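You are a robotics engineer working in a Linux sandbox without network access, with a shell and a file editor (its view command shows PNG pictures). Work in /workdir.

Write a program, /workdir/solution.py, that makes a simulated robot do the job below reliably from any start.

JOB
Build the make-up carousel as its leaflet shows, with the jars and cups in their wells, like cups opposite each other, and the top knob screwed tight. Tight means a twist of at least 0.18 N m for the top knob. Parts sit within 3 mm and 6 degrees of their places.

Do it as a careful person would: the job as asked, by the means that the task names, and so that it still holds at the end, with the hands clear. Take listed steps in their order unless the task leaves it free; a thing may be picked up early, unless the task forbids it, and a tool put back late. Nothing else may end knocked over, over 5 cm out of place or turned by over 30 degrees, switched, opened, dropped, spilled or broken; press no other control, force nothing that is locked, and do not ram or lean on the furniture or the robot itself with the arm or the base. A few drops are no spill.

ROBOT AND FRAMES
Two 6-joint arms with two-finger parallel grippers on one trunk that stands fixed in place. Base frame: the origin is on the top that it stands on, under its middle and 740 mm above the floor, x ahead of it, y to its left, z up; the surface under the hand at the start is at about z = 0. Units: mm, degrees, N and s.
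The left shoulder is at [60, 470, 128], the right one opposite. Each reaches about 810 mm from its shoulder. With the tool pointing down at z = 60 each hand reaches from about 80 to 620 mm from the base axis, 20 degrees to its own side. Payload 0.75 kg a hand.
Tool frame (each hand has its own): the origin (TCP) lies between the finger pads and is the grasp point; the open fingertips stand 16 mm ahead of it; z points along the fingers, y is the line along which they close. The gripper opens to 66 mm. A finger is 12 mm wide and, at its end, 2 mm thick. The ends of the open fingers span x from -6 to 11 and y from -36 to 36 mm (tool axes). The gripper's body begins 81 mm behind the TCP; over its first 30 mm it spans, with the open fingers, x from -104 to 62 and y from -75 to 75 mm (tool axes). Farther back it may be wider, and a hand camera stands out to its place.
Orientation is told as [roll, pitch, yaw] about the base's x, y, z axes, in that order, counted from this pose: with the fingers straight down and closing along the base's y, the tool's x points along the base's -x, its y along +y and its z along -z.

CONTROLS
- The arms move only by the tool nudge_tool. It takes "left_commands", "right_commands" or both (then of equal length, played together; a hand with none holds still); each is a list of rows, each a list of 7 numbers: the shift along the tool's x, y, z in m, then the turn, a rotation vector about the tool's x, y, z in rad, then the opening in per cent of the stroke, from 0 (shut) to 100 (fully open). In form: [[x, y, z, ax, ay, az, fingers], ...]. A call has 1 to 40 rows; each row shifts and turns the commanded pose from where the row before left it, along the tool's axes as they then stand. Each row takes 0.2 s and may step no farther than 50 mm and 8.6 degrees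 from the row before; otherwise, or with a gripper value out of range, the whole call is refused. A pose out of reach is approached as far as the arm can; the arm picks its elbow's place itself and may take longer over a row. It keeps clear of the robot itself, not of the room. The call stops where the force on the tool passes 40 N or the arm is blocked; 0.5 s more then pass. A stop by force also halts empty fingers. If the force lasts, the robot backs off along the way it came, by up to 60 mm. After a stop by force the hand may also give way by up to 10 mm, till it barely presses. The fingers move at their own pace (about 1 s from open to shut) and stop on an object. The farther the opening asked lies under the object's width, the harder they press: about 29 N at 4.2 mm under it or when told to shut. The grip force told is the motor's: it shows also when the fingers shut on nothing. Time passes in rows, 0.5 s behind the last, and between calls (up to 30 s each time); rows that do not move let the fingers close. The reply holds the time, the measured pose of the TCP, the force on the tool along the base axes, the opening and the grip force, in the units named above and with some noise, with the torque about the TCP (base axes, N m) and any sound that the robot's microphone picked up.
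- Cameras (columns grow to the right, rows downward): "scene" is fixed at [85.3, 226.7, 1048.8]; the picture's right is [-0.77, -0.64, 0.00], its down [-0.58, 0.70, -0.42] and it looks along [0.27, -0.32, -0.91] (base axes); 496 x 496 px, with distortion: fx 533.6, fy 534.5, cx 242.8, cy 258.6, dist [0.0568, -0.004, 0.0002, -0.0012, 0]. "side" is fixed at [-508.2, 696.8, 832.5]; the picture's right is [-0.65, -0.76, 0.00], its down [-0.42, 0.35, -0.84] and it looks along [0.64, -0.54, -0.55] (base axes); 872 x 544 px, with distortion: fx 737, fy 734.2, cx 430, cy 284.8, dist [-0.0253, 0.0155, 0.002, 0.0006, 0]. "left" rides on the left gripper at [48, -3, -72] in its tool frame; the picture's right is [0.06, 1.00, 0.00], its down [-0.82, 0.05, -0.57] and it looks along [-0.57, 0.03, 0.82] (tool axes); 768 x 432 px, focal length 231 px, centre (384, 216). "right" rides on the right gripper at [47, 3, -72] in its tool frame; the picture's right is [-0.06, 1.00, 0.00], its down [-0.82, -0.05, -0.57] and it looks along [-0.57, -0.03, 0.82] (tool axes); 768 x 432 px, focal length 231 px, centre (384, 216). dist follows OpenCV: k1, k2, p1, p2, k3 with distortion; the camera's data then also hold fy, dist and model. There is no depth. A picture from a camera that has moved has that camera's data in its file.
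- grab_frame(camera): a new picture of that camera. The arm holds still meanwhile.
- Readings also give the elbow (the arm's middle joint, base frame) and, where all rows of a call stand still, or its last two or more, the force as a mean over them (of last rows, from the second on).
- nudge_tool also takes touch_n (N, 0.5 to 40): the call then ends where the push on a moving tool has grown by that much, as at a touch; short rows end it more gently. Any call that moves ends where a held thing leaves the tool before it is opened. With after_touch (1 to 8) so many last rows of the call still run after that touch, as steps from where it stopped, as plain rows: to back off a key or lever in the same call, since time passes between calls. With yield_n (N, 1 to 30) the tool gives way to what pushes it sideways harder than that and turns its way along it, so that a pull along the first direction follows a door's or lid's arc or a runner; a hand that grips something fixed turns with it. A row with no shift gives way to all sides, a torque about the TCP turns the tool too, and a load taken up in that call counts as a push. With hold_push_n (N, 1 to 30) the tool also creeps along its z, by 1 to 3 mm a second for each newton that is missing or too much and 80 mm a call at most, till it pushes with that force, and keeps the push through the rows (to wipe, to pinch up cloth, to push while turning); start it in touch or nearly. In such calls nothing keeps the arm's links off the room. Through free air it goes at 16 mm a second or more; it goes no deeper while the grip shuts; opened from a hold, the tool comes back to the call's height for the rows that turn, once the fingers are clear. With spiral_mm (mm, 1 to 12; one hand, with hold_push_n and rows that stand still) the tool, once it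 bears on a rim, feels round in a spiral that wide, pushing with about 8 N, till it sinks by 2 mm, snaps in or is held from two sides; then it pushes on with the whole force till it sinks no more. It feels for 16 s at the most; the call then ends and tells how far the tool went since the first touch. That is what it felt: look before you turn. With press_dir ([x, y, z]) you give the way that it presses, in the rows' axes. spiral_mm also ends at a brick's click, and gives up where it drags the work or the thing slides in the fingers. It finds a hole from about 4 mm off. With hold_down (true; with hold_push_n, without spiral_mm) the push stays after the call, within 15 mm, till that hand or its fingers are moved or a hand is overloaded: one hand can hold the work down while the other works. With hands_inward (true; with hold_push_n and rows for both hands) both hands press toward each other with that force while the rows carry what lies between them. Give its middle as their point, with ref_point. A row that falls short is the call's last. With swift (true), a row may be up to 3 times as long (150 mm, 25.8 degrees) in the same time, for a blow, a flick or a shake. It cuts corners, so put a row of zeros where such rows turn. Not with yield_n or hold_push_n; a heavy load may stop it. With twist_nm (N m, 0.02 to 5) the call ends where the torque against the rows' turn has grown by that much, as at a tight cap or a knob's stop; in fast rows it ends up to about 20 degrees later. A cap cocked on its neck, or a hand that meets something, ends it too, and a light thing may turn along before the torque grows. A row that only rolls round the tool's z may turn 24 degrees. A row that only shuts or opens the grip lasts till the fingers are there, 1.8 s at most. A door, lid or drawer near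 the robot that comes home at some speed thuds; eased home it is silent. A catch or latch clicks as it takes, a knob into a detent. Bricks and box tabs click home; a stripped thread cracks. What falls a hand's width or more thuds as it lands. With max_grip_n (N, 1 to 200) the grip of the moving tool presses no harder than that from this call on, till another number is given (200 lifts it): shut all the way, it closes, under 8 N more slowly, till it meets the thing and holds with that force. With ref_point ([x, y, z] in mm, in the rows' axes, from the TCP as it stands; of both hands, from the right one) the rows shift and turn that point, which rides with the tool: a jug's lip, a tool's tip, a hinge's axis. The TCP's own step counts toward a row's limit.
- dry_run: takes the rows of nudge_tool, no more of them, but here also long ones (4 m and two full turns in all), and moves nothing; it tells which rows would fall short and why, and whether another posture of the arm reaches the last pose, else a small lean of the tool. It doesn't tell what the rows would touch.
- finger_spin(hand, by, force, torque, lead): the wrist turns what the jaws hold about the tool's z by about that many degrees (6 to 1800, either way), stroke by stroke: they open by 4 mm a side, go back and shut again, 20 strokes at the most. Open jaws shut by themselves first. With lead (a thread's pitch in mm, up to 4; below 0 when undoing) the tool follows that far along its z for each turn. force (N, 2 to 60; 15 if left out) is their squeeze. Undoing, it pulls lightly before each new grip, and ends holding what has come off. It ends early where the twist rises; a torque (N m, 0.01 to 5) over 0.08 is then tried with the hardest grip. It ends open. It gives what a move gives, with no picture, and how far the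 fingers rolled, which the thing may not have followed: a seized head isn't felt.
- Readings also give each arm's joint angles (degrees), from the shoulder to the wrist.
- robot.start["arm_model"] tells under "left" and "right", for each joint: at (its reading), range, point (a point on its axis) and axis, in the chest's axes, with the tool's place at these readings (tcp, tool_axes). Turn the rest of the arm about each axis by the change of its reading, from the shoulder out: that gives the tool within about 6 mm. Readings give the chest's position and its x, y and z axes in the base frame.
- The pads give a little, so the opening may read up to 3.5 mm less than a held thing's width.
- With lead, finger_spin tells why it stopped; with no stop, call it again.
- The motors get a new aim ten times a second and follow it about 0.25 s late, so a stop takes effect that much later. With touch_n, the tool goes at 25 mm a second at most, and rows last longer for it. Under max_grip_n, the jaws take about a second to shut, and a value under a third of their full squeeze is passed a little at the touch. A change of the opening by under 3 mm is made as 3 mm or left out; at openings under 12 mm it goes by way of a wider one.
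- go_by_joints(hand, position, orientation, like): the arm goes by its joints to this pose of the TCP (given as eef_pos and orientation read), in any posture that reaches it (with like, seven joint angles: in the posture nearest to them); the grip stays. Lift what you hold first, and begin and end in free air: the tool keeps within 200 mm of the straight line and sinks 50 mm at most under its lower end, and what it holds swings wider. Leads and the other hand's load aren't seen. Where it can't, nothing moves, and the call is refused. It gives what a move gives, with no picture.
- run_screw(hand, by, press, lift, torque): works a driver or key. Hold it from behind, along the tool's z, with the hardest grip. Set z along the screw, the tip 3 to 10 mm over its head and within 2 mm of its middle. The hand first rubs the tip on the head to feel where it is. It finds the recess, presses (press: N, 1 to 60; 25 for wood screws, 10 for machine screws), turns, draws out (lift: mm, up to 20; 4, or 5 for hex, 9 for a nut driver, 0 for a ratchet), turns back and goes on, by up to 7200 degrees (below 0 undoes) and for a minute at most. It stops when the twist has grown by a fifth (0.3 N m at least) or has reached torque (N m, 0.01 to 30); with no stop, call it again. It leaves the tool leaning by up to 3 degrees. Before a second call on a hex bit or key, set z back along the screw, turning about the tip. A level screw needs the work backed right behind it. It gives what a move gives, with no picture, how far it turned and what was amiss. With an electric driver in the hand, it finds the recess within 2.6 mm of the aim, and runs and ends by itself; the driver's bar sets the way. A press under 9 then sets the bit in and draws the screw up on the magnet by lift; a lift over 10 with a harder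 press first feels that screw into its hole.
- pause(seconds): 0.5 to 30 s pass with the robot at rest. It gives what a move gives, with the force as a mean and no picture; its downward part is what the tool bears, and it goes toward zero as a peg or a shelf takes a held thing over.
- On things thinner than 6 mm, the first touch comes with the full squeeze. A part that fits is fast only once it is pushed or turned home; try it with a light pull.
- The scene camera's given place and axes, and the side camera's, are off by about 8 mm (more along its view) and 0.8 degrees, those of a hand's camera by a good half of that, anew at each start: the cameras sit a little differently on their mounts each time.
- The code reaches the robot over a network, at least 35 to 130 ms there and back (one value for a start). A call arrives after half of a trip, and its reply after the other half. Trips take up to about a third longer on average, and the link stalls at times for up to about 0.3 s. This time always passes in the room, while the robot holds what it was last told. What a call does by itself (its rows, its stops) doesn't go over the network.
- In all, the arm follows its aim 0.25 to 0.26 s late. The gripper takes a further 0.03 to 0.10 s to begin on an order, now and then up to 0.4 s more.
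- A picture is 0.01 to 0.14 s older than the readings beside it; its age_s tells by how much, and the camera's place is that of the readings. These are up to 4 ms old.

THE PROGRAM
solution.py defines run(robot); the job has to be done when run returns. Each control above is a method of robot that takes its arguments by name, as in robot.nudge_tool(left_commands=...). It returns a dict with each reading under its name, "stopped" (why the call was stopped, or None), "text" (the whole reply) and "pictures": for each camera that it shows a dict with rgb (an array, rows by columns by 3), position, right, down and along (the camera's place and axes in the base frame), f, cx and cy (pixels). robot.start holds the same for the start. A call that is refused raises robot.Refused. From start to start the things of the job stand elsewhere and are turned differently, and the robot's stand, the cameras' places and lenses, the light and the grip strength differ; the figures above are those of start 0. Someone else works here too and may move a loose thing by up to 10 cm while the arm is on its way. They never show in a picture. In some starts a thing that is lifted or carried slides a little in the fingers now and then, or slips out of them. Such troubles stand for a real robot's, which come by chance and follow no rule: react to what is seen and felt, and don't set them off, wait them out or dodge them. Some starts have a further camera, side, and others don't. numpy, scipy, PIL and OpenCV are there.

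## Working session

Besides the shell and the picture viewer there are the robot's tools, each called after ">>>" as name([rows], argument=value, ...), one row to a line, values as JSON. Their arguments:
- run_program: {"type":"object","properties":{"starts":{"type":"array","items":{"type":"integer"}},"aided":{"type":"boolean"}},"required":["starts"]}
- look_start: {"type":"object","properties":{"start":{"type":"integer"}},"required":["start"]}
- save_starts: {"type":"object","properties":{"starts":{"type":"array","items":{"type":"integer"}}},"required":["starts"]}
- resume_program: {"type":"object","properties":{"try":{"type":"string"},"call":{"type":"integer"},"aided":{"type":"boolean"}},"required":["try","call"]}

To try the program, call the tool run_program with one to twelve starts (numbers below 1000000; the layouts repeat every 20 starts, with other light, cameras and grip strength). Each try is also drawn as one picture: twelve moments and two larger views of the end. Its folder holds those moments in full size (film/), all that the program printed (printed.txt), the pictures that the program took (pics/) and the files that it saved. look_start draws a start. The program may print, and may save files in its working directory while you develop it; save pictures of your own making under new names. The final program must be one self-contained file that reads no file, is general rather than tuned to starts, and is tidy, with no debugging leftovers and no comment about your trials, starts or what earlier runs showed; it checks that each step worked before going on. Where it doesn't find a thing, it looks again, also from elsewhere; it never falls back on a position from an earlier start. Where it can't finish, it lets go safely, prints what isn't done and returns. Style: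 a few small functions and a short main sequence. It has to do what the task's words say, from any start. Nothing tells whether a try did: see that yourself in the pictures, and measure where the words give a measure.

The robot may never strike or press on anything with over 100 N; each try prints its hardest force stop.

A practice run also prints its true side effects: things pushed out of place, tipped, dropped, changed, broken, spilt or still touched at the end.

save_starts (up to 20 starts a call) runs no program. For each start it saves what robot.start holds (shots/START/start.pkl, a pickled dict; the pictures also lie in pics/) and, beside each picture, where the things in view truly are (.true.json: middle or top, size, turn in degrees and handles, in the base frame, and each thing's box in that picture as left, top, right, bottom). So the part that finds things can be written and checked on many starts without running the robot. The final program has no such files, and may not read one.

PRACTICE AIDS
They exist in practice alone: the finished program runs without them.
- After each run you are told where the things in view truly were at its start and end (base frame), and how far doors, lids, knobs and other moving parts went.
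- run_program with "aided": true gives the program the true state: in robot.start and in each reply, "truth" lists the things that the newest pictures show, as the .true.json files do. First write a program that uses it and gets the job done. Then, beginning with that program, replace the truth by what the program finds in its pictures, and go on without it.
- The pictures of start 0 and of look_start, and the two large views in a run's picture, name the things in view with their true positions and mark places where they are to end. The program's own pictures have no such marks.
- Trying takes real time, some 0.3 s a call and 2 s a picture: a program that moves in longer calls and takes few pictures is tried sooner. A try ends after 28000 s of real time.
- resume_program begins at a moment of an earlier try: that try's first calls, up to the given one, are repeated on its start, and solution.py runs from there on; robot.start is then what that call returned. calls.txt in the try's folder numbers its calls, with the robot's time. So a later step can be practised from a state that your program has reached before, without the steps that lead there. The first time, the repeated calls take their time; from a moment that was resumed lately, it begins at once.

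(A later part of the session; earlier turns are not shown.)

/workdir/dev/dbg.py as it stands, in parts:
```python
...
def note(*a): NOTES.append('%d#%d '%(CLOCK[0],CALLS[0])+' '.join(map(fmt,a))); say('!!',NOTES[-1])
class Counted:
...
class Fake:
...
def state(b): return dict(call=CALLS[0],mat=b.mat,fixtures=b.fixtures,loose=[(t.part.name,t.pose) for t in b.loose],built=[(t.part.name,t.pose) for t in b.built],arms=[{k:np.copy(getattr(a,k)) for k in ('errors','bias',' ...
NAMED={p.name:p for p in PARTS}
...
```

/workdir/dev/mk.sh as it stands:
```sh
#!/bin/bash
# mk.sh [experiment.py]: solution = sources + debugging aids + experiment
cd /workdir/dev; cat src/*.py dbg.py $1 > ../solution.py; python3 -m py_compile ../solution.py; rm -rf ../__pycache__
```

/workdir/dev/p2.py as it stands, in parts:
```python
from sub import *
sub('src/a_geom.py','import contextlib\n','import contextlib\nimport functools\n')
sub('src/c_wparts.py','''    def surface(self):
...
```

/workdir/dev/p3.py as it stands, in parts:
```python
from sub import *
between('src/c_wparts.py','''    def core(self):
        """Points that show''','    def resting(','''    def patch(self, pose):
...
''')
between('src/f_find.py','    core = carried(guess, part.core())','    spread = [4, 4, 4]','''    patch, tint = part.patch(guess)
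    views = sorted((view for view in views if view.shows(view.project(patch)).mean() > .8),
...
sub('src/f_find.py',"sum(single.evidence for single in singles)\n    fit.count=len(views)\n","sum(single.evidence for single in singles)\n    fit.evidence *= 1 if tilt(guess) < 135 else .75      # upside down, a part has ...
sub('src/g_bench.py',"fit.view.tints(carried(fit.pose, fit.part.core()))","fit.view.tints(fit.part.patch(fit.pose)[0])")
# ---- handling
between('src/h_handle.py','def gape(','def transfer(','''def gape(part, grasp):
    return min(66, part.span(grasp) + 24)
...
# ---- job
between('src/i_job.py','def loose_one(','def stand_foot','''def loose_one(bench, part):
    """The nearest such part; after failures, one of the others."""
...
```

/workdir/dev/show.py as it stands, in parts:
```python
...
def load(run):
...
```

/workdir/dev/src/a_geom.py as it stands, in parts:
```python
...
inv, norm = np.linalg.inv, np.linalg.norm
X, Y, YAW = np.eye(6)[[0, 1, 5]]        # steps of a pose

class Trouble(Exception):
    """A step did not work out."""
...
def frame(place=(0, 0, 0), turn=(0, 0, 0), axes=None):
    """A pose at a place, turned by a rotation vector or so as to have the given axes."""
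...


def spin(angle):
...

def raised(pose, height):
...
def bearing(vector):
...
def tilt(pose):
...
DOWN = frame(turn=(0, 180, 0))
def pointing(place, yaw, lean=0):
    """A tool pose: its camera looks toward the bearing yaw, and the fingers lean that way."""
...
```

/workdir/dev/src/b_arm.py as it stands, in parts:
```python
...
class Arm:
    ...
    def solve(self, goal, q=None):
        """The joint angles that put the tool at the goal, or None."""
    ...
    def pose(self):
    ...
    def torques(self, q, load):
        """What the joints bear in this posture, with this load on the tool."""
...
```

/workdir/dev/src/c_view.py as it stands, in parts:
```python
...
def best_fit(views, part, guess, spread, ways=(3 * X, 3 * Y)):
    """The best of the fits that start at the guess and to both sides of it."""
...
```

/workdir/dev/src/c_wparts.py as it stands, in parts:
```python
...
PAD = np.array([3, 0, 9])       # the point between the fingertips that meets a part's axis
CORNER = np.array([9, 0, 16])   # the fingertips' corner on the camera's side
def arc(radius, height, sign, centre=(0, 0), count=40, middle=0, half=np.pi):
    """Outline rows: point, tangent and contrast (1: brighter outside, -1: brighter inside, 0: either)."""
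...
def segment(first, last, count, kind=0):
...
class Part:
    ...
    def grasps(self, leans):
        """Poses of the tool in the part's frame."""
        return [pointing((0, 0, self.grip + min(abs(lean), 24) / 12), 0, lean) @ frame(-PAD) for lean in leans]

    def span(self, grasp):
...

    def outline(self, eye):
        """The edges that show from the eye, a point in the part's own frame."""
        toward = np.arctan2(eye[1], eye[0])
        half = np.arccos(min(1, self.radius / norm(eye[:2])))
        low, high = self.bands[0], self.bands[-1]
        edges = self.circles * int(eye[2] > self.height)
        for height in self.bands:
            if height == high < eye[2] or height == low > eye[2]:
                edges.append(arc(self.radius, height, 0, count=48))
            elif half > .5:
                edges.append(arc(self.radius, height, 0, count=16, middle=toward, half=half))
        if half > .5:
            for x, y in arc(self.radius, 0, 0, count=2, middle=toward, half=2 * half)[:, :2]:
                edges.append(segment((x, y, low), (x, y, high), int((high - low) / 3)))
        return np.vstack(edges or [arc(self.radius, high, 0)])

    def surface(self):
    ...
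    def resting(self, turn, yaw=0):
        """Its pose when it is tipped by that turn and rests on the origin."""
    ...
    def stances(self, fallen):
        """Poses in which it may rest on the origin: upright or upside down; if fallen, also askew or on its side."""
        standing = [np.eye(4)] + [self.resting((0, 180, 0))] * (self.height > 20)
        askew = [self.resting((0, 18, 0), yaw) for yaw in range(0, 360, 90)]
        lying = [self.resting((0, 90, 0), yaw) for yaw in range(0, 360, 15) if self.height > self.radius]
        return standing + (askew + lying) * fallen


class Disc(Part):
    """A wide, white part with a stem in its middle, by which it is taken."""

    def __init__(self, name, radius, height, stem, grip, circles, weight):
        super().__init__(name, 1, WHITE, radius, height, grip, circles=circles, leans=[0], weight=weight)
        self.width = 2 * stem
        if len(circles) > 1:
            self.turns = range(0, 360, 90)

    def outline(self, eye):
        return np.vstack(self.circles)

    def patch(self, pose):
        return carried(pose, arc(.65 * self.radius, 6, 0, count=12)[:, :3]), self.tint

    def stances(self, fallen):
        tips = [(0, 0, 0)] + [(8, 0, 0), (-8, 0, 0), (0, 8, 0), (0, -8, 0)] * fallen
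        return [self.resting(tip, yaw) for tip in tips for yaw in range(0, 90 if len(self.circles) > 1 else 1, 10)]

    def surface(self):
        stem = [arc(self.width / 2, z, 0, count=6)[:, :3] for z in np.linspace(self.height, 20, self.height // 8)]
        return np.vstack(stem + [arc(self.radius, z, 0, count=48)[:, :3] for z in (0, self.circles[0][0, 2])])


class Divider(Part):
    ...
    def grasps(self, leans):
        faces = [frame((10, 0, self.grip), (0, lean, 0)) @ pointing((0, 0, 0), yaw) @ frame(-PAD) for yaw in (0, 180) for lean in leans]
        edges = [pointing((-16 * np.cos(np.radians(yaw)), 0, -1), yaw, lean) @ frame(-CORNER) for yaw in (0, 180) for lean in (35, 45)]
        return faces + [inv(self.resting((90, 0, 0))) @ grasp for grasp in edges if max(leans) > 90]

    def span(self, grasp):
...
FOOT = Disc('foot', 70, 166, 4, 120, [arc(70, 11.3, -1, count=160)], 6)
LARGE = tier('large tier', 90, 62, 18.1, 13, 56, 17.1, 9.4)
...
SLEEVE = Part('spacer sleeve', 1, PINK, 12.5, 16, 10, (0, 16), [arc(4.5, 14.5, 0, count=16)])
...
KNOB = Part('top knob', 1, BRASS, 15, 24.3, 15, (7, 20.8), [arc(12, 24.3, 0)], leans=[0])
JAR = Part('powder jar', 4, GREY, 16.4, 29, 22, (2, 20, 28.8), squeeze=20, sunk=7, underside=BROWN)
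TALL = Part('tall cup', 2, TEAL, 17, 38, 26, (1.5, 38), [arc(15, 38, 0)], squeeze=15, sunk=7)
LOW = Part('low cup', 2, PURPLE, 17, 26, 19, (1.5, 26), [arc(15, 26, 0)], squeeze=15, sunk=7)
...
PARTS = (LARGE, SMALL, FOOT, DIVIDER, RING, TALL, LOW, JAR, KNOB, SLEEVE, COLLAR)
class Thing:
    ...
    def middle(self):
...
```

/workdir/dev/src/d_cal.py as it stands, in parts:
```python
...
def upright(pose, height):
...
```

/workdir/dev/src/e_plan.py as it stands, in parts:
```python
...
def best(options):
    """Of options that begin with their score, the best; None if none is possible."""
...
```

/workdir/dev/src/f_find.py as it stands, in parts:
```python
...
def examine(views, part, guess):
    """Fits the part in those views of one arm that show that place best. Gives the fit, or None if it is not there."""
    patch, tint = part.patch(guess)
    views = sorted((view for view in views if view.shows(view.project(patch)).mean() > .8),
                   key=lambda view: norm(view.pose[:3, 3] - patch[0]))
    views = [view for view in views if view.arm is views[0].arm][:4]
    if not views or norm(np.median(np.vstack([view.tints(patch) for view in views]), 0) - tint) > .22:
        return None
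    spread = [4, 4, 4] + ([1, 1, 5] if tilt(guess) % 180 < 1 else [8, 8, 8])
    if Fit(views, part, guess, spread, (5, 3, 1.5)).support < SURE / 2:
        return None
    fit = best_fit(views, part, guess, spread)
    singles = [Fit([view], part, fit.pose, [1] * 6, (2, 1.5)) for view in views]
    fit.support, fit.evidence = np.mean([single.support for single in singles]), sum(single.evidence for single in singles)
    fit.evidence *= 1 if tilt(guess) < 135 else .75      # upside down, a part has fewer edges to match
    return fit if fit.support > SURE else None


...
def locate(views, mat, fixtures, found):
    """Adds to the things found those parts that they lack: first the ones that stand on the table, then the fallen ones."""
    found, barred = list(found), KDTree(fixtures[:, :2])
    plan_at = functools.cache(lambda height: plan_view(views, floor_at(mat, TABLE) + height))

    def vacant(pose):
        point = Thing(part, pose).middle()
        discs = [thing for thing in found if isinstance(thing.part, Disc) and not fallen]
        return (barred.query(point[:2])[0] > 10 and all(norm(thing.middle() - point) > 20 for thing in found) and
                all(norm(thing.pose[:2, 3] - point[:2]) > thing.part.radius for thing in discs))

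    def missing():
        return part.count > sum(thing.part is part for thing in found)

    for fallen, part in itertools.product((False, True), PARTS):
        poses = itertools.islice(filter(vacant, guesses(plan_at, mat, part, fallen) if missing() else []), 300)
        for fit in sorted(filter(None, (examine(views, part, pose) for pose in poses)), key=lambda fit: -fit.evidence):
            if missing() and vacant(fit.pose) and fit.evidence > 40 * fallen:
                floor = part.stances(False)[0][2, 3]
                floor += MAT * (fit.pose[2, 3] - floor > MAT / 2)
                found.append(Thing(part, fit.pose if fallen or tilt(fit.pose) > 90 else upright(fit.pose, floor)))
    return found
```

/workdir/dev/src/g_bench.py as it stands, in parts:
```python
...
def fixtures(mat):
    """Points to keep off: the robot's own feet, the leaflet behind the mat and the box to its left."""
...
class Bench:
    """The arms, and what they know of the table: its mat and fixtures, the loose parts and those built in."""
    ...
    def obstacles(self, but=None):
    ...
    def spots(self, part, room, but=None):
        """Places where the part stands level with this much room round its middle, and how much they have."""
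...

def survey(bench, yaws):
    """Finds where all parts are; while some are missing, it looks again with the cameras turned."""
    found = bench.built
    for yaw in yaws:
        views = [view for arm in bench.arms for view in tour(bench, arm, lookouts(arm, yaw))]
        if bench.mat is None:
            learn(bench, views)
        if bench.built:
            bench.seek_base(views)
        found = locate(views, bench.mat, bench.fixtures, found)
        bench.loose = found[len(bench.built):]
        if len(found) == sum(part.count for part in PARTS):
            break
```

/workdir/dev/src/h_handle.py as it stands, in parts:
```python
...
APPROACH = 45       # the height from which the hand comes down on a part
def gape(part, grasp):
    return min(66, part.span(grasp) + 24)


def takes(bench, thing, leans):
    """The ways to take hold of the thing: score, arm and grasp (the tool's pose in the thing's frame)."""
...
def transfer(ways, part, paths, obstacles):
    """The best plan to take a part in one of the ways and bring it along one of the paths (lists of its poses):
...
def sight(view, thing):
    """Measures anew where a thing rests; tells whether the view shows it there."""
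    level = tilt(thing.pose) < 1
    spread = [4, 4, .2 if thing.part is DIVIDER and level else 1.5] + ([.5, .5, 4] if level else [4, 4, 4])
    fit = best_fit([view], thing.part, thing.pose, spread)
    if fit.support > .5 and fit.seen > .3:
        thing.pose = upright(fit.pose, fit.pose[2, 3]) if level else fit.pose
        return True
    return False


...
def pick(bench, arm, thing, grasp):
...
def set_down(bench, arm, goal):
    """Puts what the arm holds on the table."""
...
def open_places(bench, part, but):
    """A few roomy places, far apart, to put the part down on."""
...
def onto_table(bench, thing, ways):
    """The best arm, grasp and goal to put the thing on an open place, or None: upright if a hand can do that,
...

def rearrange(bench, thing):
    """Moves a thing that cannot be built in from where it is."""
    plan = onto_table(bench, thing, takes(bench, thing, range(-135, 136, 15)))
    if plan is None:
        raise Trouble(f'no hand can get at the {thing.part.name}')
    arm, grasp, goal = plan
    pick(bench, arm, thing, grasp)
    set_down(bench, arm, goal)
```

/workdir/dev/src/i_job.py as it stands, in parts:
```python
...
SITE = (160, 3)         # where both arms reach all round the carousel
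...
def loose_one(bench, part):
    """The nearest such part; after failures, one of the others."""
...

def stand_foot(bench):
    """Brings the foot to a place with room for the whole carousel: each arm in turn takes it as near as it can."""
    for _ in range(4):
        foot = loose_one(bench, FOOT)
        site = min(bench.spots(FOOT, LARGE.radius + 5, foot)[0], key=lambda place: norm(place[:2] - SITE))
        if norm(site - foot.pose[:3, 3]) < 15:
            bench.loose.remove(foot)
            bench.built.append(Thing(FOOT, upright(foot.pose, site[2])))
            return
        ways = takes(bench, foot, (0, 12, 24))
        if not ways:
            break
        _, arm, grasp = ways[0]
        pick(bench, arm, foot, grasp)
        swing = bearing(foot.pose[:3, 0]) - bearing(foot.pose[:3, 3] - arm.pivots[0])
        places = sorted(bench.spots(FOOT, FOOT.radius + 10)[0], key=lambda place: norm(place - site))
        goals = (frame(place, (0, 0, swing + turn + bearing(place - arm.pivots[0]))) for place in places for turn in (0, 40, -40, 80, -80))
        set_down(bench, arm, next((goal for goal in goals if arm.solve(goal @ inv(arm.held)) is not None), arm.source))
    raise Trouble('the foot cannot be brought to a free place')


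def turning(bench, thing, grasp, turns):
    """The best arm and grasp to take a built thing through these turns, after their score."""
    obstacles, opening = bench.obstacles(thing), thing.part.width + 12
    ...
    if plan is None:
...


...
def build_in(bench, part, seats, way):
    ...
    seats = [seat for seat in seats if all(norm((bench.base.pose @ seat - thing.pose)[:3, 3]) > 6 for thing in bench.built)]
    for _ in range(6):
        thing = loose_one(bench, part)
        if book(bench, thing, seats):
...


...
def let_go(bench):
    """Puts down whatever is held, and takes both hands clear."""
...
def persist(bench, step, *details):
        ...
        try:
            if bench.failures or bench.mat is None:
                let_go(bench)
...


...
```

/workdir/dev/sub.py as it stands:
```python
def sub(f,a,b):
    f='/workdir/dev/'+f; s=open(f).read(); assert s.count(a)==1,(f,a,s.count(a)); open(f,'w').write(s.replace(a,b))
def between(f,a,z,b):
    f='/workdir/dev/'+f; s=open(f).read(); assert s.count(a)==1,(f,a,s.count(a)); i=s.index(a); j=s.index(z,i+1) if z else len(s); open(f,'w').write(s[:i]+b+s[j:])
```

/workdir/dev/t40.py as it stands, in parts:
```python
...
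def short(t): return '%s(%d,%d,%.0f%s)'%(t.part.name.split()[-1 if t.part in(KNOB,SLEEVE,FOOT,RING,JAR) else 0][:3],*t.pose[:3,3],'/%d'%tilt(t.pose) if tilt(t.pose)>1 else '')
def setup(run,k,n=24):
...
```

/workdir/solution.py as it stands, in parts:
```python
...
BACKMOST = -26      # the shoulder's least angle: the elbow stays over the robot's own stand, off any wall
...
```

```bash
cd /workdir/dev; cat > p5.py <<'EOF'
from sub import *
sub('src/c_wparts.py','''    def outline(self, eye):
        return np.vstack(self.circles)
''','''    def outline(self, eye):
        sides = arc(self.width / 2, 0, 0, count=2, middle=np.arctan2(eye[1], eye[0]))[:, :2]
        post = [segment((x, y, 26), (x, y, 140), 24) for x, y in sides if self.height > 140]
        return np.vstack(self.circles + post)
''')
sub('src/f_find.py',"([1, 1, 5] if tilt(guess) % 180 < 1 else [8, 8, 8])","([1, 1, 5] if tilt(guess) % 180 < 1 and not isinstance(part, Disc) else [8, 8, 8])")
between('src/f_find.py','    def vacant(pose):','    def missing','''    def vacant(pose):
        point, discs = Thing(part, pose).middle(), [thing for thing in found if isinstance(thing.part, Disc)]
        return (barred.query(point[:2])[0] > 10 and all(norm(thing.middle() - point) > 20 for thing in found) and
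                all(norm((disc.pose - pose)[:3, 3]) > (9 if fallen else disc.part.radius) for disc in discs))

''')
sub('src/f_find.py',"fit.pose if fallen or tilt(fit.pose) > 90 else","fit.pose if fallen or tilt(fit.pose) > 3 else")
sub('src/h_handle.py',"    level = tilt(thing.pose) < 1\n","    level = tilt(thing.pose) < 1 and not isinstance(thing.part, Disc)\n")
sub('src/h_handle.py',"    return min(66, part.span(grasp) + 24)","    return np.clip(54, part.span(grasp) + 14, part.span(grasp) + 24)")
sub('src/c_wparts.py',"        edges = [pointing((-16 * np.cos(np.radians(yaw)), 0, -1), yaw, lean) @ frame(-CORNER) for yaw in (0, 180) for lean in (35, 45)]\n",
"        edges = [spin(yaw) @ pointing((x, 0, -1), 0, lean) @ frame(-CORNER)\n                 for yaw in (0, 180) for x, lean in ((-16, 35), (-16, 45), (0, 45))]\n")
between('src/h_handle.py','def rearrange(',None,'''def rearrange(bench, thing):
    """Moves a thing that cannot be built in from where it is; if no hand can get at it, one of its neighbours instead."""
    def distance(other):
        return -1 if other is thing else norm(other.surface() - thing.middle(), axis=1).min()

    for other in sorted(bench.loose, key=distance):
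        if distance(other) < 100 and (plan := onto_table(bench, other, takes(bench, other, range(-135, 136, 15)))):
            arm, grasp, goal = plan
            pick(bench, arm, other, grasp)
            return set_down(bench, arm, goal)
    raise Trouble(f'no hand can get at the {thing.part.name}')
''')
between('src/i_job.py','def stand_foot(','def turning(','''def haul(foot, places, arm, grasp):
    """The foot's pose on the first of the places to which the arm can bring it."""
    q = arm.solve(foot.pose @ grasp)
    least = q[1] if arm.torques(q, FOOT.weight)[1] > STRENGTH else BACKMOST
    swing = bearing(foot.pose[:3, 0]) - bearing(foot.pose[:3, 3] - arm.pivots[0])
    for place, turn in itertools.product(places, (0, 40, -40, 80, -80)):
        goal = frame(place, (0, 0, swing + turn + bearing(place - arm.pivots[0])))
        if (posture := arm.solve(goal @ grasp)) is not None and posture[1] >= least:
            return goal
    return foot.pose


def stand_foot(bench):
    """Brings the foot to a place with room for the whole carousel: each arm in turn takes it as near as it can."""
    for _ in range(6):
        foot = loose_one(bench, FOOT)
        site = min(bench.spots(FOOT, LARGE.radius + 5, foot)[0], key=lambda place: norm(place[:2] - SITE))
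        if norm(site - foot.pose[:3, 3]) < 15:
            bench.loose.remove(foot)
            bench.built.append(Thing(FOOT, upright(foot.pose, site[2])))
            return
        places = sorted(bench.spots(FOOT, FOOT.radius + 10, foot)[0], key=lambda place: norm(place - site))[:150]
        plans = [(score, arm, grasp, haul(foot, places, arm, grasp)) for score, arm, grasp in takes(bench, foot, (0, 12, 24))]
        plan = best((score - norm(goal[:3, 3] - site) / 4, arm, grasp, goal) for score, arm, grasp, goal in plans)
        if plan is None:
            break
        _, arm, grasp, goal = plan
        pick(bench, arm, foot, grasp)
        set_down(bench, arm, goal)
    raise Trouble('the foot cannot be brought to a free place')


''')
sub('src/i_job.py',"    for _ in range(6):\n        thing = loose_one(bench, part)","    for _ in range(9):\n        thing = loose_one(bench, part)")
sub('src/i_job.py',"if bench.failures or bench.mat is None:","if bench.failures or not complete(bench.loose + bench.built):")
sub('src/g_bench.py',"if len(found) == sum(part.count for part in PARTS):","if complete(found):")
sub('src/g_bench.py',"def survey(",'''def complete(things):
    return len(things) == sum(part.count for part in PARTS)


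def survey(''')
EOF
python3 p5.py; cat > mklay.py <<'EOF'
from t40 import *
for r in sys.argv[1:]:
    n=int(r.split('start')[1])%20; D=load(r)
    c=[c for c in D['check'] if c['mat'] is not None]
    D,V,b=setup(r,0,99); W=locate(V,b.mat,b.fixtures,[]); print(n,len(W),*[short(t) for t in W if tilt(t.pose)>1 or isinstance(t.part,Disc)],flush=True)
    pickle.dump(dict(mat=b.mat,loose=[(t.part.name,t.pose) for t in W]),open(f'lay/{n}.pkl','wb'))
EOF
(timeout 570 python3 mklay.py 026_start{8,10,11,12,15,19} 028_start14 > /tmp/a.txt 2>&1 &  (timeout 570 python3 mklay.py 028_start{4,17} 025_start{1,9}; python3 t40.py 028_start4:1,2,3 028_start17:1,2,4,5 | sed 's/lar(.*sma([^)]*)//; s/div([^)]*) //g') > /tmp/b.txt 2>&1; wait); cat /tmp/a.txt /tmp/b.txt | cut -c1-330
```

```text
8 19 lar(424,194,8) sma(444,-229,8) foo(439,-27,8)
10 19 lar(420,239,8) sma(429,-203,8) foo(386,14,8)
11 19 lar(425,236,8) sma(438,-186,8) foo(388,11,8) low(235,-310,4/18)
12 19 lar(425,243,8) sma(443,-180,8) foo(391,18,8) low(251,-404,7/27)
15 19 lar(425,234,8) sma(414,-191,8) foo(400,-46,8)
19 19 lar(420,144,8) sma(440,-280,8) foo(388,-80,8) low(247,-501,8/26)
14 19 lar(432,140,8) sma(411,-302,8) foo(452,-94,8) low(253,-479,8/31)
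4 19 lar(421,239,8) sma(435,-185,8) foo(417,30,8)
17 19 lar(418,243,8) sma(436,-180,8) foo(385,18,8)
1 19 lar(422,140,8) sma(427,-300,8) foo(388,-84,8)
9 19 lar(428,243,8) sma(403,-188,8) foo(455,6,8)
028_start4 1 14 [ 241.5 -403.5] [520.5 433.5] 27 s 18  foo(334,31,20/9) rin(371,408,8) tal(114,-326,0) tal(310,-133,8) low(274,-366,8) low(292,-228,8) jar(282,377,8) jar(277,275,8) jar(276,209,8) kno(286,-75,8) sle(476,404,8) col(268,77,8)
028_start4 2 14 [ 241.5 -403.5] [520.5 433.5] 29 s 19  rin(371,408,8) tal(309,-132,8) low(292,-228,8) low(274,-366,8) jar(276,274,8) jar(282,376,8) jar(276,210,8) jar(266,14,0) kno(286,-75,8) sle(475,404,8) col(268,77,8) foo(334,31,23/12) tal(114,-326,5)
028_start4 3 14 [ 241.5 -403.5] [520.5 433.5] 27 s 18  foo(334,30,21/9) rin(371,408,8) tal(309,-132,8) tal(114,-327,0) low(292,-228,8) low(274,-366,8) jar(276,209,8) jar(276,274,8) jar(282,376,8) kno(285,-75,8) sle(475,404,8) col(268,76,8)
028_start17 1 14 [ 241.5 -400.5] [520.5 436.5] 27 s 17  foo(300,-12,16/6) rin(360,388,8) tal(305,-121,8) low(287,-179,8) low(285,-310,8) jar(275,146,8) jar(274,276,8) jar(213,414,0) jar(265,197,8) sle(476,381,8) col(351,122,8)
028_start17 2 14 [ 241.5 -400.5] [520.5 436.5] 20 s 18  foo(299,-12,21/10) rin(360,388,8) tal(305,-121,8) tal(179,-299,0) low(287,-179,8) low(286,-310,8) jar(273,277,8) jar(265,197,8) jar(274,147,8) jar(212,415,0) sle(476,382,8) col(351,123,8)
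028_start17 4 14 [ 241.5 -400.5] [520.5 436.5] 29 s 17  foo(312,-19,19/9) rin(361,388,8) tal(305,-121,8) low(286,-179,8) low(286,-311,34/178) jar(274,147,8) jar(265,197,8) jar(273,276,8) jar(213,415,0) sle(477,381,8) col(352,122,8)
028_start17 5 14 [ 241.5 -400.5] [520.5 436.5] 27 s 18  foo(312,-19,17/6) rin(360,388,8) tal(305,-121,8) low(287,-179,8) low(284,-309,8) jar(213,414,0) jar(275,146,8) jar(265,197,8) jar(274,277,8) sle(476,381,8) col(351,122,8) tal(177,-298,-1/4)
```

```bash
cd /workdir/dev; python3 - <<'EOF'
from sub import *
sub('src/a_geom.py','X, Y, YAW = np.eye(6)[[0, 1, 5]]  ','X, Y, Z, ROLL, PITCH, YAW = np.eye(6)')
sub('src/f_find.py',"    fit = best_fit(views, part, guess, spread)\n","    fit = best_fit(views, part, guess, spread)\n    for _ in range(2 * int(3 < tilt(fit.pose) < 177)):\n        fit = best_fit(views, part, fit.pose, spread, (6 * ROLL, 6 * PITCH))\n")
EOF
grep -n "np.eye(6)" src/a_geom.py; cat > e32.py <<'EOF'
# practice only: cups and knob are turned over on purpose, to get pictures of them
def put(bench,thing,turn):
    part=thing.part; places=open_places(bench,part,thing); goals=[p@part.resting(turn,yaw) for p in places for yaw in range(0,360,45)]
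    if turn[1]==90: goals=[g for g in goals if any(s>-10 for s,_,_ in takes(bench,Thing(part,g),(-135,135)))]
    plan=transfer(takes(bench,thing,range(-135,136,15)),part,[[g,raised(g,APPROACH)] for g in goals],bench.obstacles(thing))
    _,arm,grasp,number,t=plan; pick(bench,arm,thing,grasp); set_down(bench,arm,goals[number]@spin(t)); return bench.loose[-1]
def run2(robot):
    bench=Bench(robot); survey(bench,[0,45]); CHECK.append(state(bench))
    for part,n in ((TALL,2),(LOW,2),(KNOB,2),(TALL,1),(LOW,1)):
        try:
            t=min((t for t in bench.loose if t.part is part and tilt(t.pose)<40),key=lambda t:tilt(t.pose))
            for turn in ((0,90,0),(0,180,0))[:n]: t=put(bench,t,turn)
            note('put',part.name,t.pose[:3,3],tilt(t.pose))
        except Exception as e: traceback.print_exc(limit=-2,file=__import__('sys').stdout); let_go(bench)
    CHECK.append(state(bench))
    for yaw in (0,45,-45): survey(bench,[yaw])
def run(robot):
    robot=Counted(robot)
    try: run2(robot)
    except Exception: traceback.print_exc(limit=-6,file=__import__('sys').stdout)
    finally:
        pickle.dump(dict(per=14,start=robot.start,log=LOG,check=CHECK,notes=NOTES),open('log.pkl','wb'))
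        print('\n'*3+'.'*1200+'\nSUMMARY t',CLOCK[0]); print('\n'.join(NOTES)[-1500:])
EOF
./mk.sh e32.py; python3 t40.py 028_start4:1,3 028_start17:1,5 | sed 's/lar(.*sma([^)]*)//; s/div([^)]*) //g' | cut -c1-100
```

```text
15:X, Y, Z, ROLL, PITCH, YAW = np.eye(6)      # steps of a pose
028_start4 1 14 [ 241.5 -403.5] [520.5 433.5] 31 s 18  foo(334,31,23/11) rin(371,408,8) tal(114,-326
028_start4 3 14 [ 241.5 -403.5] [520.5 433.5] 31 s 18  foo(334,31,23/12) rin(371,408,8) tal(309,-132
028_start17 1 14 [ 241.5 -400.5] [520.5 436.5] 31 s 17  foo(299,-12,21/10) rin(360,388,8) tal(305,-1
028_start17 5 14 [ 241.5 -400.5] [520.5 436.5] 30 s 18  foo(312,-19,21/9) rin(360,388,8) tal(305,-12
```

>>> run_program(starts=[10,8])

```text
start 10: the program ran to its end; ended at 405 s after 199 calls; force stops 0; side effects: none; picture: runs/029_start10/film.png
truly, at the start (base frame, mm): carousel foot middle [390.0, 15.0, 91.0], turned -90.0 degrees; bearing ring middle [129.0, 243.0, 5.0], turned 57.0 degrees; spacer sleeve middle [383.0, 432.0, 16.0], turned 101.0 degrees; collar middle [326.0, -130.0, 13.0], turned 170.0 degrees; large tier middle [425.0, 240.0, 39.0], turned -90.0 degrees; small tier middle [433.0, -204.0, 29.0], turned 6.0 degrees; divider middle [365.0, -335.0, 31.0], turned -90.0 degrees; powder jar middle [280.0, 145.0, 23.0], turned -90.0 degrees; tall cup middle [273.0, -239.0, 27.0], turned -135.0 degrees; divider middle [410.0, -335.0, 31.0], turned -90.0 degrees; powder jar middle [280.0, 210.0, 23.0], turned -90.0 degrees; low cup middle [290.0, -183.0, 21.0], turned -90.0 degrees; divider middle [455.0, -335.0, 31.0], turned -90.0 degrees; powder jar middle [280.0, 275.0, 23.0], turned -90.0 degrees; tall cup middle [171.0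, -301.0, 19.0], turned -88.0 degrees; divider middle [500.0, -335.0, 31.0], turned -90.0 degrees
truly, at the end (base frame, mm): carousel foot middle [390.0, 15.0, 91.0], turned -90.0 degrees; bearing ring middle [129.0, 243.0, 5.0], turned 57.0 degrees; spacer sleeve middle [383.0, 432.0, 16.0], turned 101.0 degrees; collar middle [326.0, -130.0, 13.0], turned 170.0 degrees; large tier middle [425.0, 240.0, 39.0], turned -90.0 degrees; small tier middle [433.0, -204.0, 29.0], turned 6.0 degrees; divider middle [365.0, -335.0, 31.0], turned -90.0 degrees; powder jar middle [280.0, 145.0, 23.0], turned -90.0 degrees; tall cup middle [273.0, -239.0, 27.0], turned -135.0 degrees; divider middle [410.0, -335.0, 31.0], turned -90.0 degrees; powder jar middle [280.0, 210.0, 23.0], turned -90.0 degrees; low cup middle [290.0, -183.0, 21.0], turned -90.0 degrees; divider middle [455.0, -335.0, 31.0], turned -90.0 degrees; powder jar middle [280.0, 275.0, 23.0], turned -90.0 degrees; tall cup middle [171.0, -301.0, 19.0], turned -88.0 degrees; divider middle [500.0, -335.0, 31.0], turned -90.0 degrees
olution.py", line 1565, in put
    _,arm,grasp,number,t=plan; pick(bench,arm,thing,grasp); set_down(bench,arm,goals[number]@spin(t)); return bench.loose[-1]
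    ^^^^^^^^^^^^^^^^^^^^
TypeError: cannot unpack non-iterable NoneType object
survey 14 pictures [241.5 -403.5] [520.5 433.5] lar(420,239,8) sma(430,-203,8) foo(386,14,8) div(362,-334,11) div(452,-334,11) div(407,-334,11) div(498,-334,11) rin(125,240,0) tal(270,-239,8) tal(168,-301,0) low(287,-338,8) low(287,-183,8) jar(276,143,8) jar(267,411,8) jar(275,273,8) jar(275,208,8) kno(268,-47,8) sle(377,431,8) col(323,-130,8)
survey 14 pictures [241.5 -403.5] [520.5 433.5] lar(420,239,8) sma(430,-203,8) foo(386,13,8) div(407,-335,11) div(452,-334,11) div(363,-335,11) div(497,-334,11) rin(124,241,0) tal(270,-239,8) low(287,-183,8) low(288,-338,8) jar(275,273,8) jar(268,411,8) jar(275,208,8) jar(276,143,8) kno(268,-47,8) sle(377,431,8) col(323,-130,8) tal(168,-301,0)
survey 14 pictures [241.5 -403.5] [520.5 433.5] lar(420,239,8) sma(430,-203,8) foo(386,14,8) div(362,-334,11) div(452,-334,11) div(498,-335,11) div(407,-334,11) rin(124,241,0) tal(270,-239,8) tal(169,-301,0) low(287,-183,8) low(290,-341,31/179) jar(276,143,8) jar(275,273,8) jar(275,208,8) jar(267,411,8) kno(269,-47,8) sle(377,431,8) col(323,-130,8)



................................................................................................................................................................................................................................................................................................................................................................................................................................................................................................................................................................................................................................................................................................................................................................................................................................................................................................................................................................................................................................................................................................................................................................................................................................................
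SUMMARY t 404.4

start 8: the program ran to its end; ended at 407 s after 199 calls; force stops 0; side effects: none; picture: runs/029_start8/film.png
truly, at the start (base frame, mm): carousel foot middle [437.0, -33.0, 91.0], turned -96.0 degrees; bearing ring middle [350.0, 340.0, 13.0], turned -90.0 degrees; spacer sleeve middle [478.0, 368.0, 16.0], turned -95.0 degrees; collar middle [272.0, 27.0, 13.0], turned -90.0 degrees; large tier middle [425.0, 190.0, 39.0], turned -90.0 degrees; small tier middle [440.0, -235.0, 29.0], turned -90.0 degrees; divider middle [365.0, -385.0, 31.0], turned -90.0 degrees; powder jar middle [295.0, 83.0, 23.0], turned -163.0 degrees; tall cup middle [281.0, -125.0, 27.0], turned -177.0 degrees; divider middle [410.0, -385.0, 31.0], turned -90.0 degrees; powder jar middle [280.0, 160.0, 23.0], turned -90.0 degrees; low cup middle [298.0, -215.0, 21.0], turned 171.0 degrees; divider middle [455.0, -385.0, 31.0], turned -90.0 degrees; powder jar middle [280.0, 225.0, 23.0], turned -90.0 degrees; tall cup middle [299.0, -437.0, 27.0], turned 67.0 degrees; divider middle [500.0, -385.0, 31.0], turned -90.0 degrees
truly, at the end (base frame, mm): carousel foot middle [437.0, -33.0, 91.0], turned -96.0 degrees; bearing ring middle [350.0, 340.0, 13.0], turned -90.0 degrees; spacer sleeve middle [478.0, 368.0, 16.0], turned -95.0 degrees; collar middle [272.0, 27.0, 13.0], turned -90.0 degrees; large tier middle [425.0, 190.0, 39.0], turned -90.0 degrees; small tier middle [440.0, -235.0, 29.0], turned -90.0 degrees; divider middle [365.0, -385.0, 31.0], turned -90.0 degrees; powder jar middle [295.0, 83.0, 23.0], turned -163.0 degrees; tall cup middle [281.0, -125.0, 27.0], turned -177.0 degrees; divider middle [410.0, -385.0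, 31.0], turned -90.0 degrees; powder jar middle [280.0, 160.0, 23.0], turned -90.0 degrees; low cup middle [298.0, -215.0, 21.0], turned 171.0 degrees; divider middle [455.0, -385.0, 31.0], turned -90.0 degrees; powder jar middle [280.0, 225.0, 23.0], turned -90.0 degrees; tall cup middle [299.0, -437.0, 27.0], turned 67.0 degrees; divider middle [500.0, -385.0, 31.0], turned -90.0 degrees
^
  File "solution.py", line 1565, in put
    _,arm,grasp,number,t=plan; pick(bench,arm,thing,grasp); set_down(bench,arm,goals[number]@spin(t)); return bench.loose[-1]
    ^^^^^^^^^^^^^^^^^^^^
TypeError: cannot unpack non-iterable NoneType object
survey 14 pictures [247.5 -448.5] [526.5 388.5] lar(424,194,8) sma(443,-229,8) foo(438,-27,8) div(460,-379,11) div(415,-379,11) div(370,-380,11) div(506,-378,11) rin(348,343,8) tal(283,-121,8) tal(304,-432,8) low(207,-378,0) low(301,-210,8) jar(295,86,8) jar(211,261,0) jar(280,162,8) jar(279,227,8) kno(285,-30,8) sle(476,373,8) col(273,29,8)
survey 14 pictures [247.5 -448.5] [526.5 388.5] lar(424,194,8) sma(443,-229,8) foo(438,-28,8) div(370,-379,11) div(415,-379,11) div(460,-379,11) div(504,-378,11) rin(348,344,8) tal(283,-121,8) tal(304,-432,8) low(302,-211,8) low(208,-379,0) jar(211,261,0) jar(280,162,8) jar(279,228,8) jar(295,86,8) kno(285,-30,8) sle(475,373,8) col(273,29,8)
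survey 14 pictures [247.5 -448.5] [526.5 388.5] lar(424,194,8) sma(444,-229,8) foo(439,-27,8) div(460,-379,11) div(370,-380,11) div(416,-380,11) div(505,-379,11) rin(348,343,8) tal(305,-432,8) tal(283,-120,8) low(302,-210,8) low(207,-378,0) jar(280,162,8) jar(279,227,8) jar(296,86,8) jar(211,261,0) kno(284,-30,8) sle(476,373,8) col(273,29,8)



................................................................................................................................................................................................................................................................................................................................................................................................................................................................................................................................................................................................................................................................................................................................................................................................................................................................................................................................................................................................................................................................................................................................................................................................................................................
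SUMMARY t 407.0
```

```bash
cd /workdir/dev; python3 - <<'EOF'
from sub import *
sub('src/f_find.py',"    fit.evidence *= 1 if tilt(guess) < 135 else .75      # upside down, a part has fewer edges to match\n","")
between('src/c_wparts.py','''        """Poses in which it may rest on the origin: upright or''','\n\nclass Disc','''        """Poses in which it may rest on the origin: upright; if fallen, also askew, on its side or upside down."""
        askew = [self.resting((0, 18, 0), yaw) for yaw in range(0, 360, 90)]
        lying = [self.resting((0, 90, 0), yaw) for yaw in range(0, 360, 15) if self.height > self.radius]
        return [np.eye(4)] + (askew + lying + [self.resting((0, 180, 0))] * (self.height > 20)) * fallen
''')
EOF
cat > t47.py <<'EOF'
"""plans for parts in odd stances"""
from off import *
import sys
def bench_of(n):
    S=pickle.load(open(f'/workdir/shots/{n}/start.pkl','rb')); b=Bench(Fake(S)); D=pickle.load(open(f'lay/{n}.pkl','rb')); b.mat=D['mat']; b.fixtures=fixtures(b.mat); b.loose=[Thing(NAMED[n],p) for n,p in D['loose']]; return b
if __name__=='__main__':
  b=bench_of(10)
  for part in (TALL,LOW,JAR,KNOB,SLEEVE):
    t=[t for t in b.loose if t.part is part][0]; old=t.pose; t.pose=frame(old[:3,3])@part.resting((0,180,0)); o=[]
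    for _ in range(4):
        c=time.time(); w=takes(b,t,range(-135,136,15)); p=onto_table(b,t,w)
        o.append((len(w),p and (p[0].side,round(tilt(p[1]@DOWN)),p[2][:3,3].round().tolist(),round(tilt(p[2]))),round(time.time()-c)))
        if not p or tilt(p[2])<1: break
        t.pose=p[2]
    print(part.name,o); t.pose=old
EOF
python3 t47.py
```

```text
tall cup [(4, ('left', 120, [229.0, 43.0, 17.0], 90), 2), (25, ('left', 45, [180.0, 129.0, 0.0], 0), 3)]
low cup [(2, ('right', 135, [113.0, -168.0, 17.0], 90), 2), (23, ('right', 45, [126.0, -168.0, 0.0], 0), 5)]
powder jar [(1, ('left', 135, [190.0, 119.0, 16.0], 90), 2), (23, ('left', 60, [180.0, 129.0, 0.0], 0), 3)]
top knob [(2, ('right', 135, [456.0, -87.0, 23.0], 90), 1), (8, ('right', 105, [204.0, -105.0, 15.0], 90), 1), (21, ('right', 45, [468.0, -87.0, 8.0], 0), 4)]
spacer sleeve [(1, ('left', 135, [318.0, -72.0, 20.0], 90), 1), (19, ('right', 45, [324.0, -78.0, 8.0], 0), 2)]
```

```bash
cd /workdir/dev; python3 - <<'EOF'
from sub import *
sub('src/c_wparts.py','''        return [pointing((0, 0, self.grip + min(abs(lean), 24) / 12), 0, lean) @ frame(-PAD) for lean in leans]
''','''        heights = [self.grip + min(abs(lean), 24) / 12 if abs(lean) <= 90 else self.height - self.grip for lean in leans]
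        return [pointing((0, 0, height), 0, lean) @ frame(-PAD) for height, lean in zip(heights, leans)]
''')
sub('src/h_handle.py','range(-135, 136, 15)','range(-150, 151, 15)')
between('e32.py','def put(','    CHECK.append(state(bench))\n    for yaw','''def run2(robot):
    bench=Bench(robot); survey(bench,[0,45]); CHECK.append(state(bench)); first=list(bench.loose)
    for part,n in ((TALL,3),(LOW,3),(KNOB,3),(TALL,1),(LOW,1),(JAR,1)):
        try:
            t=min((t for t in first if t.part is part),key=lambda t:tilt(t.pose)); first.remove(t); t.pose=t.pose@part.resting((0,180,0))
            for _ in range(n):
                if tilt(t.pose)>30: rearrange(bench,t); t=bench.loose[-1]
            note('put',part.name,t.pose[:3,3],tilt(t.pose))
        except Exception as e: traceback.print_exc(limit=-1,file=__import__('sys').stdout); let_go(bench)
''')
EOF
python3 t47.py; ./mk.sh e32.py
```

```text
tall cup [(6, ('right', 120, [107.0, -168.0, 17.0], 90), 2), (22, ('right', 45, [126.0, -168.0, 0.0], 0), 3)]
low cup [(6, ('right', 120, [113.0, -168.0, 17.0], 90), 2), (23, ('right', 45, [126.0, -168.0, 0.0], 0), 6)]
powder jar [(5, ('left', 135, [226.0, 40.0, 16.0], 90), 2), (24, ('left', 45, [180.0, 129.0, 0.0], 0), 3)]
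top knob [(6, ('right', 120, [225.0, -114.0, 15.0], 90), 2), (18, ('right', 45, [468.0, -87.0, 8.0], 0), 6)]
spacer sleeve [(2, ('left', 120, [222.0, 36.0, 12.0], 90), 1), (21, ('left', 45, [468.0, -87.0, 8.0], 0), 3)]
```

>>> run_program(starts=[10,8])

```text
start 10: the program ran to its end; ended at 782 s after 362 calls; force stops 0; side effects: none; picture: runs/030_start10/film.png
truly, at the start (base frame, mm): carousel foot middle [390.0, 15.0, 91.0], turned -90.0 degrees; bearing ring middle [129.0, 243.0, 5.0], turned 57.0 degrees; spacer sleeve middle [383.0, 432.0, 16.0], turned 101.0 degrees; collar middle [326.0, -130.0, 13.0], turned 170.0 degrees; large tier middle [425.0, 240.0, 39.0], turned -90.0 degrees; small tier middle [433.0, -204.0, 29.0], turned 6.0 degrees; divider middle [365.0, -335.0, 31.0], turned -90.0 degrees; powder jar middle [280.0, 145.0, 23.0], turned -90.0 degrees; tall cup middle [273.0, -239.0, 27.0], turned -135.0 degrees; divider middle [410.0, -335.0, 31.0], turned -90.0 degrees; powder jar middle [280.0, 210.0, 23.0], turned -90.0 degrees; low cup middle [290.0, -183.0, 21.0], turned -90.0 degrees; divider middle [455.0, -335.0, 31.0], turned -90.0 degrees; powder jar middle [280.0, 275.0, 23.0], turned -90.0 degrees; tall cup middle [171.0, -301.0, 19.0], turned -88.0 degrees; divider middle [500.0, -335.0, 31.0], turned -90.0 degrees
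truly, at the end (base frame, mm): carousel foot middle [390.0, 15.0, 91.0], turned -90.0 degrees; bearing ring middle [129.0, 243.0, 5.0], turned 57.0 degrees; spacer sleeve middle [383.0, 432.0, 16.0], turned 101.0 degrees; collar middle [326.0, -130.0, 13.0], turned 170.0 degrees; large tier middle [425.0, 240.0, 39.0], turned -90.0 degrees; small tier middle [433.0, -204.0, 29.0], turned 6.0 degrees; divider middle [365.0, -335.0, 31.0], turned -90.0 degrees; powder jar middle [163.0, 94.0, 17.0], turned -90.0 degrees; tall cup middle [220.0, -126.0, 19.0], turned -42.0 degrees; divider middle [410.0, -335.0, 31.0], turned -90.0 degrees; powder jar middle [280.0, 210.0, 23.0], turned -90.0 degrees; low cup middle [281.0, -214.0, 21.0], turned 145.0 degrees; divider middle [455.0, -335.0, 31.0], turned -90.0 degrees; powder jar middle [280.0, 275.0, 23.0], turned -90.0 degrees; tall cup middle [183.0, -212.0, 17.0], turned -135.0 degrees; divider middle [500.0, -335.0, 31.0], turned -90.0 degrees
 14 lacks powder jar
survey 14 pictures [241.5 -403.5] [520.5 433.5] lar(420,238,8) sma(430,-204,8) foo(385,14,8) div(362,-334,11) div(407,-333,11) div(452,-334,11) div(498,-334,11) rin(124,240,0) tal(217,-126,0) jar(275,273,8) jar(276,208,8) jar(267,411,8) kno(289,-69,0) sle(378,430,8) col(322,-130,8) tal(194,-226,18/90) low(260,-298,23/84) low(278,-214,35/179)
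!! 781#362 survey 14 lacks powder jar



................................................................................................................................................................................................................................................................................................................................................................................................................................................................................................................................................................................................................................................................................................................................................................................................................................................................................................................................................................................................................................................................................................................................................................................................................................................
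SUMMARY t 781.4
150#74 rearrange tall cup [270.5 -239.6 46.0] 180.00
220#93 rearrange tall cup [144.3 -168.3 16.7] 89.99
265#113 put tall cup [217.8 -126.9 -0.6] 0.00
265#113 rearrange low cup [287.5 -183.4 34.0] 180.00
319#134 rearrange low cup [139.4 -147.1 16.6] 90.16
361#153 put low cup [278.7 -213.2 7.5] 0.00
361#153 rearrange top knob [268.8 -47.5 32.3] 180.00
400#172 rearrange top knob [297.8 -75.7 22.8] 90.05
430#186 held top knob [-2.2 0.2 -1.3 0.3 5.9 -0.0] 0.54
438#191 put top knob [290.0 -68.9 6.1] 0.00
438#191 rearrange tall cup [168.5 -301.1 38.0] 180.00
477#210 put tall cup [194.6 -226.5 16.4] 89.87
477#210 rearrange low cup [287.7 -338.1 34.0] 180.00
514#229 put low cup [274.9 -325.1 24.8] 90.19
514#229 rearrange powder jar [276.1 143.2 37.0] 180.00
561#251 put powder jar [175.1 91.2 15.7] 88.21
695#324 survey 14 lacks powder jar
781#362 survey 14 lacks powder jar

start 8: the program ran to its end; ended at 427 s after 181 calls; force stops 0; side effects: cz knob is still touched; picture: runs/030_start8/film.png
truly, at the start (base frame, mm): carousel foot middle [437.0, -33.0, 91.0], turned -96.0 degrees; bearing ring middle [350.0, 340.0, 13.0], turned -90.0 degrees; spacer sleeve middle [478.0, 368.0, 16.0], turned -95.0 degrees; collar middle [272.0, 27.0, 13.0], turned -90.0 degrees; large tier middle [425.0, 190.0, 39.0], turned -90.0 degrees; small tier middle [440.0, -235.0, 29.0], turned -90.0 degrees; divider middle [365.0, -385.0, 31.0], turned -90.0 degrees; powder jar middle [295.0, 83.0, 23.0], turned -163.0 degrees; tall cup middle [281.0, -125.0, 27.0], turned -177.0 degrees; divider middle [410.0, -385.0, 31.0], turned -90.0 degrees; powder jar middle [280.0, 160.0, 23.0], turned -90.0 degrees; low cup middle [298.0, -215.0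, 21.0], turned 171.0 degrees; divider middle [455.0, -385.0, 31.0], turned -90.0 degrees; powder jar middle [280.0, 225.0, 23.0], turned -90.0 degrees; tall cup middle [299.0, -437.0, 27.0], turned 67.0 degrees; divider middle [500.0, -385.0, 31.0], turned -90.0 degrees
truly, at the end (base frame, mm): 
mmands[-1:] * dwell + [middle])
    ~~~~~~~~~^^^^^^^^^^^^^^^^^^^^^^^^^^^^^^^^^^^^^^^^^^^^^
  File "solution.py", line 1450, in <lambda>
    h=lambda *a,**k: g(f,*a,**k)
                     ~^^^^^^^^^^
  File "solution.py", line 1456, in _
    try: f(self,commands,**k)
         ~^^^^^^^^^^^^^^^^^^^
  File "solution.py", line 208, in play
    self.order(self.robot.nudge_tool, **{self.side + '_commands': rows[first:first + 40]}, **options)
    ~~~~~~~~~~^^^^^^^^^^^^^^^^^^^^^^^^^^^^^^^^^^^^^^^^^^^^^^^^^^^^^^^^^^^^^^^^^^^^^^^^^^^^^^^^^^^^^^^
  File "solution.py", line 155, in order
    raise Trouble(f'the {self.side} arm refused: {refusal}') from None
<run_path>.Trouble: the left arm refused: row 1 steps farther than a row can; nothing moved



................................................................................................................................................................................................................................................................................................................................................................................................................................................................................................................................................................................................................................................................................................................................................................................................................................................................................................................................................................................................................................................................................................................................................................................................................................................
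SUMMARY t 426.7
153#74 rearrange tall cup [284.6 -121.6 46.0] 180.00
222#94 rearrange tall cup [235.6 -97.6 16.3] 89.95
273#114 put tall cup [198.2 -196.5 -0.9] 0.00
273#114 rearrange low cup [302.4 -211.1 34.0] 180.00
322#135 rearrange low cup [315.2 -113.4 23.5] 85.25
371#155 put low cup [297.0 -222.5 7.0] 0.00
371#155 rearrange top knob [285.8 -30.3 32.3] 180.00
416#174 set down: the left arm refused: row 1 steps farther than a row can; nothing moved
426#181 set down: the left arm refused: row 1 steps farther than a row can; nothing moved
```

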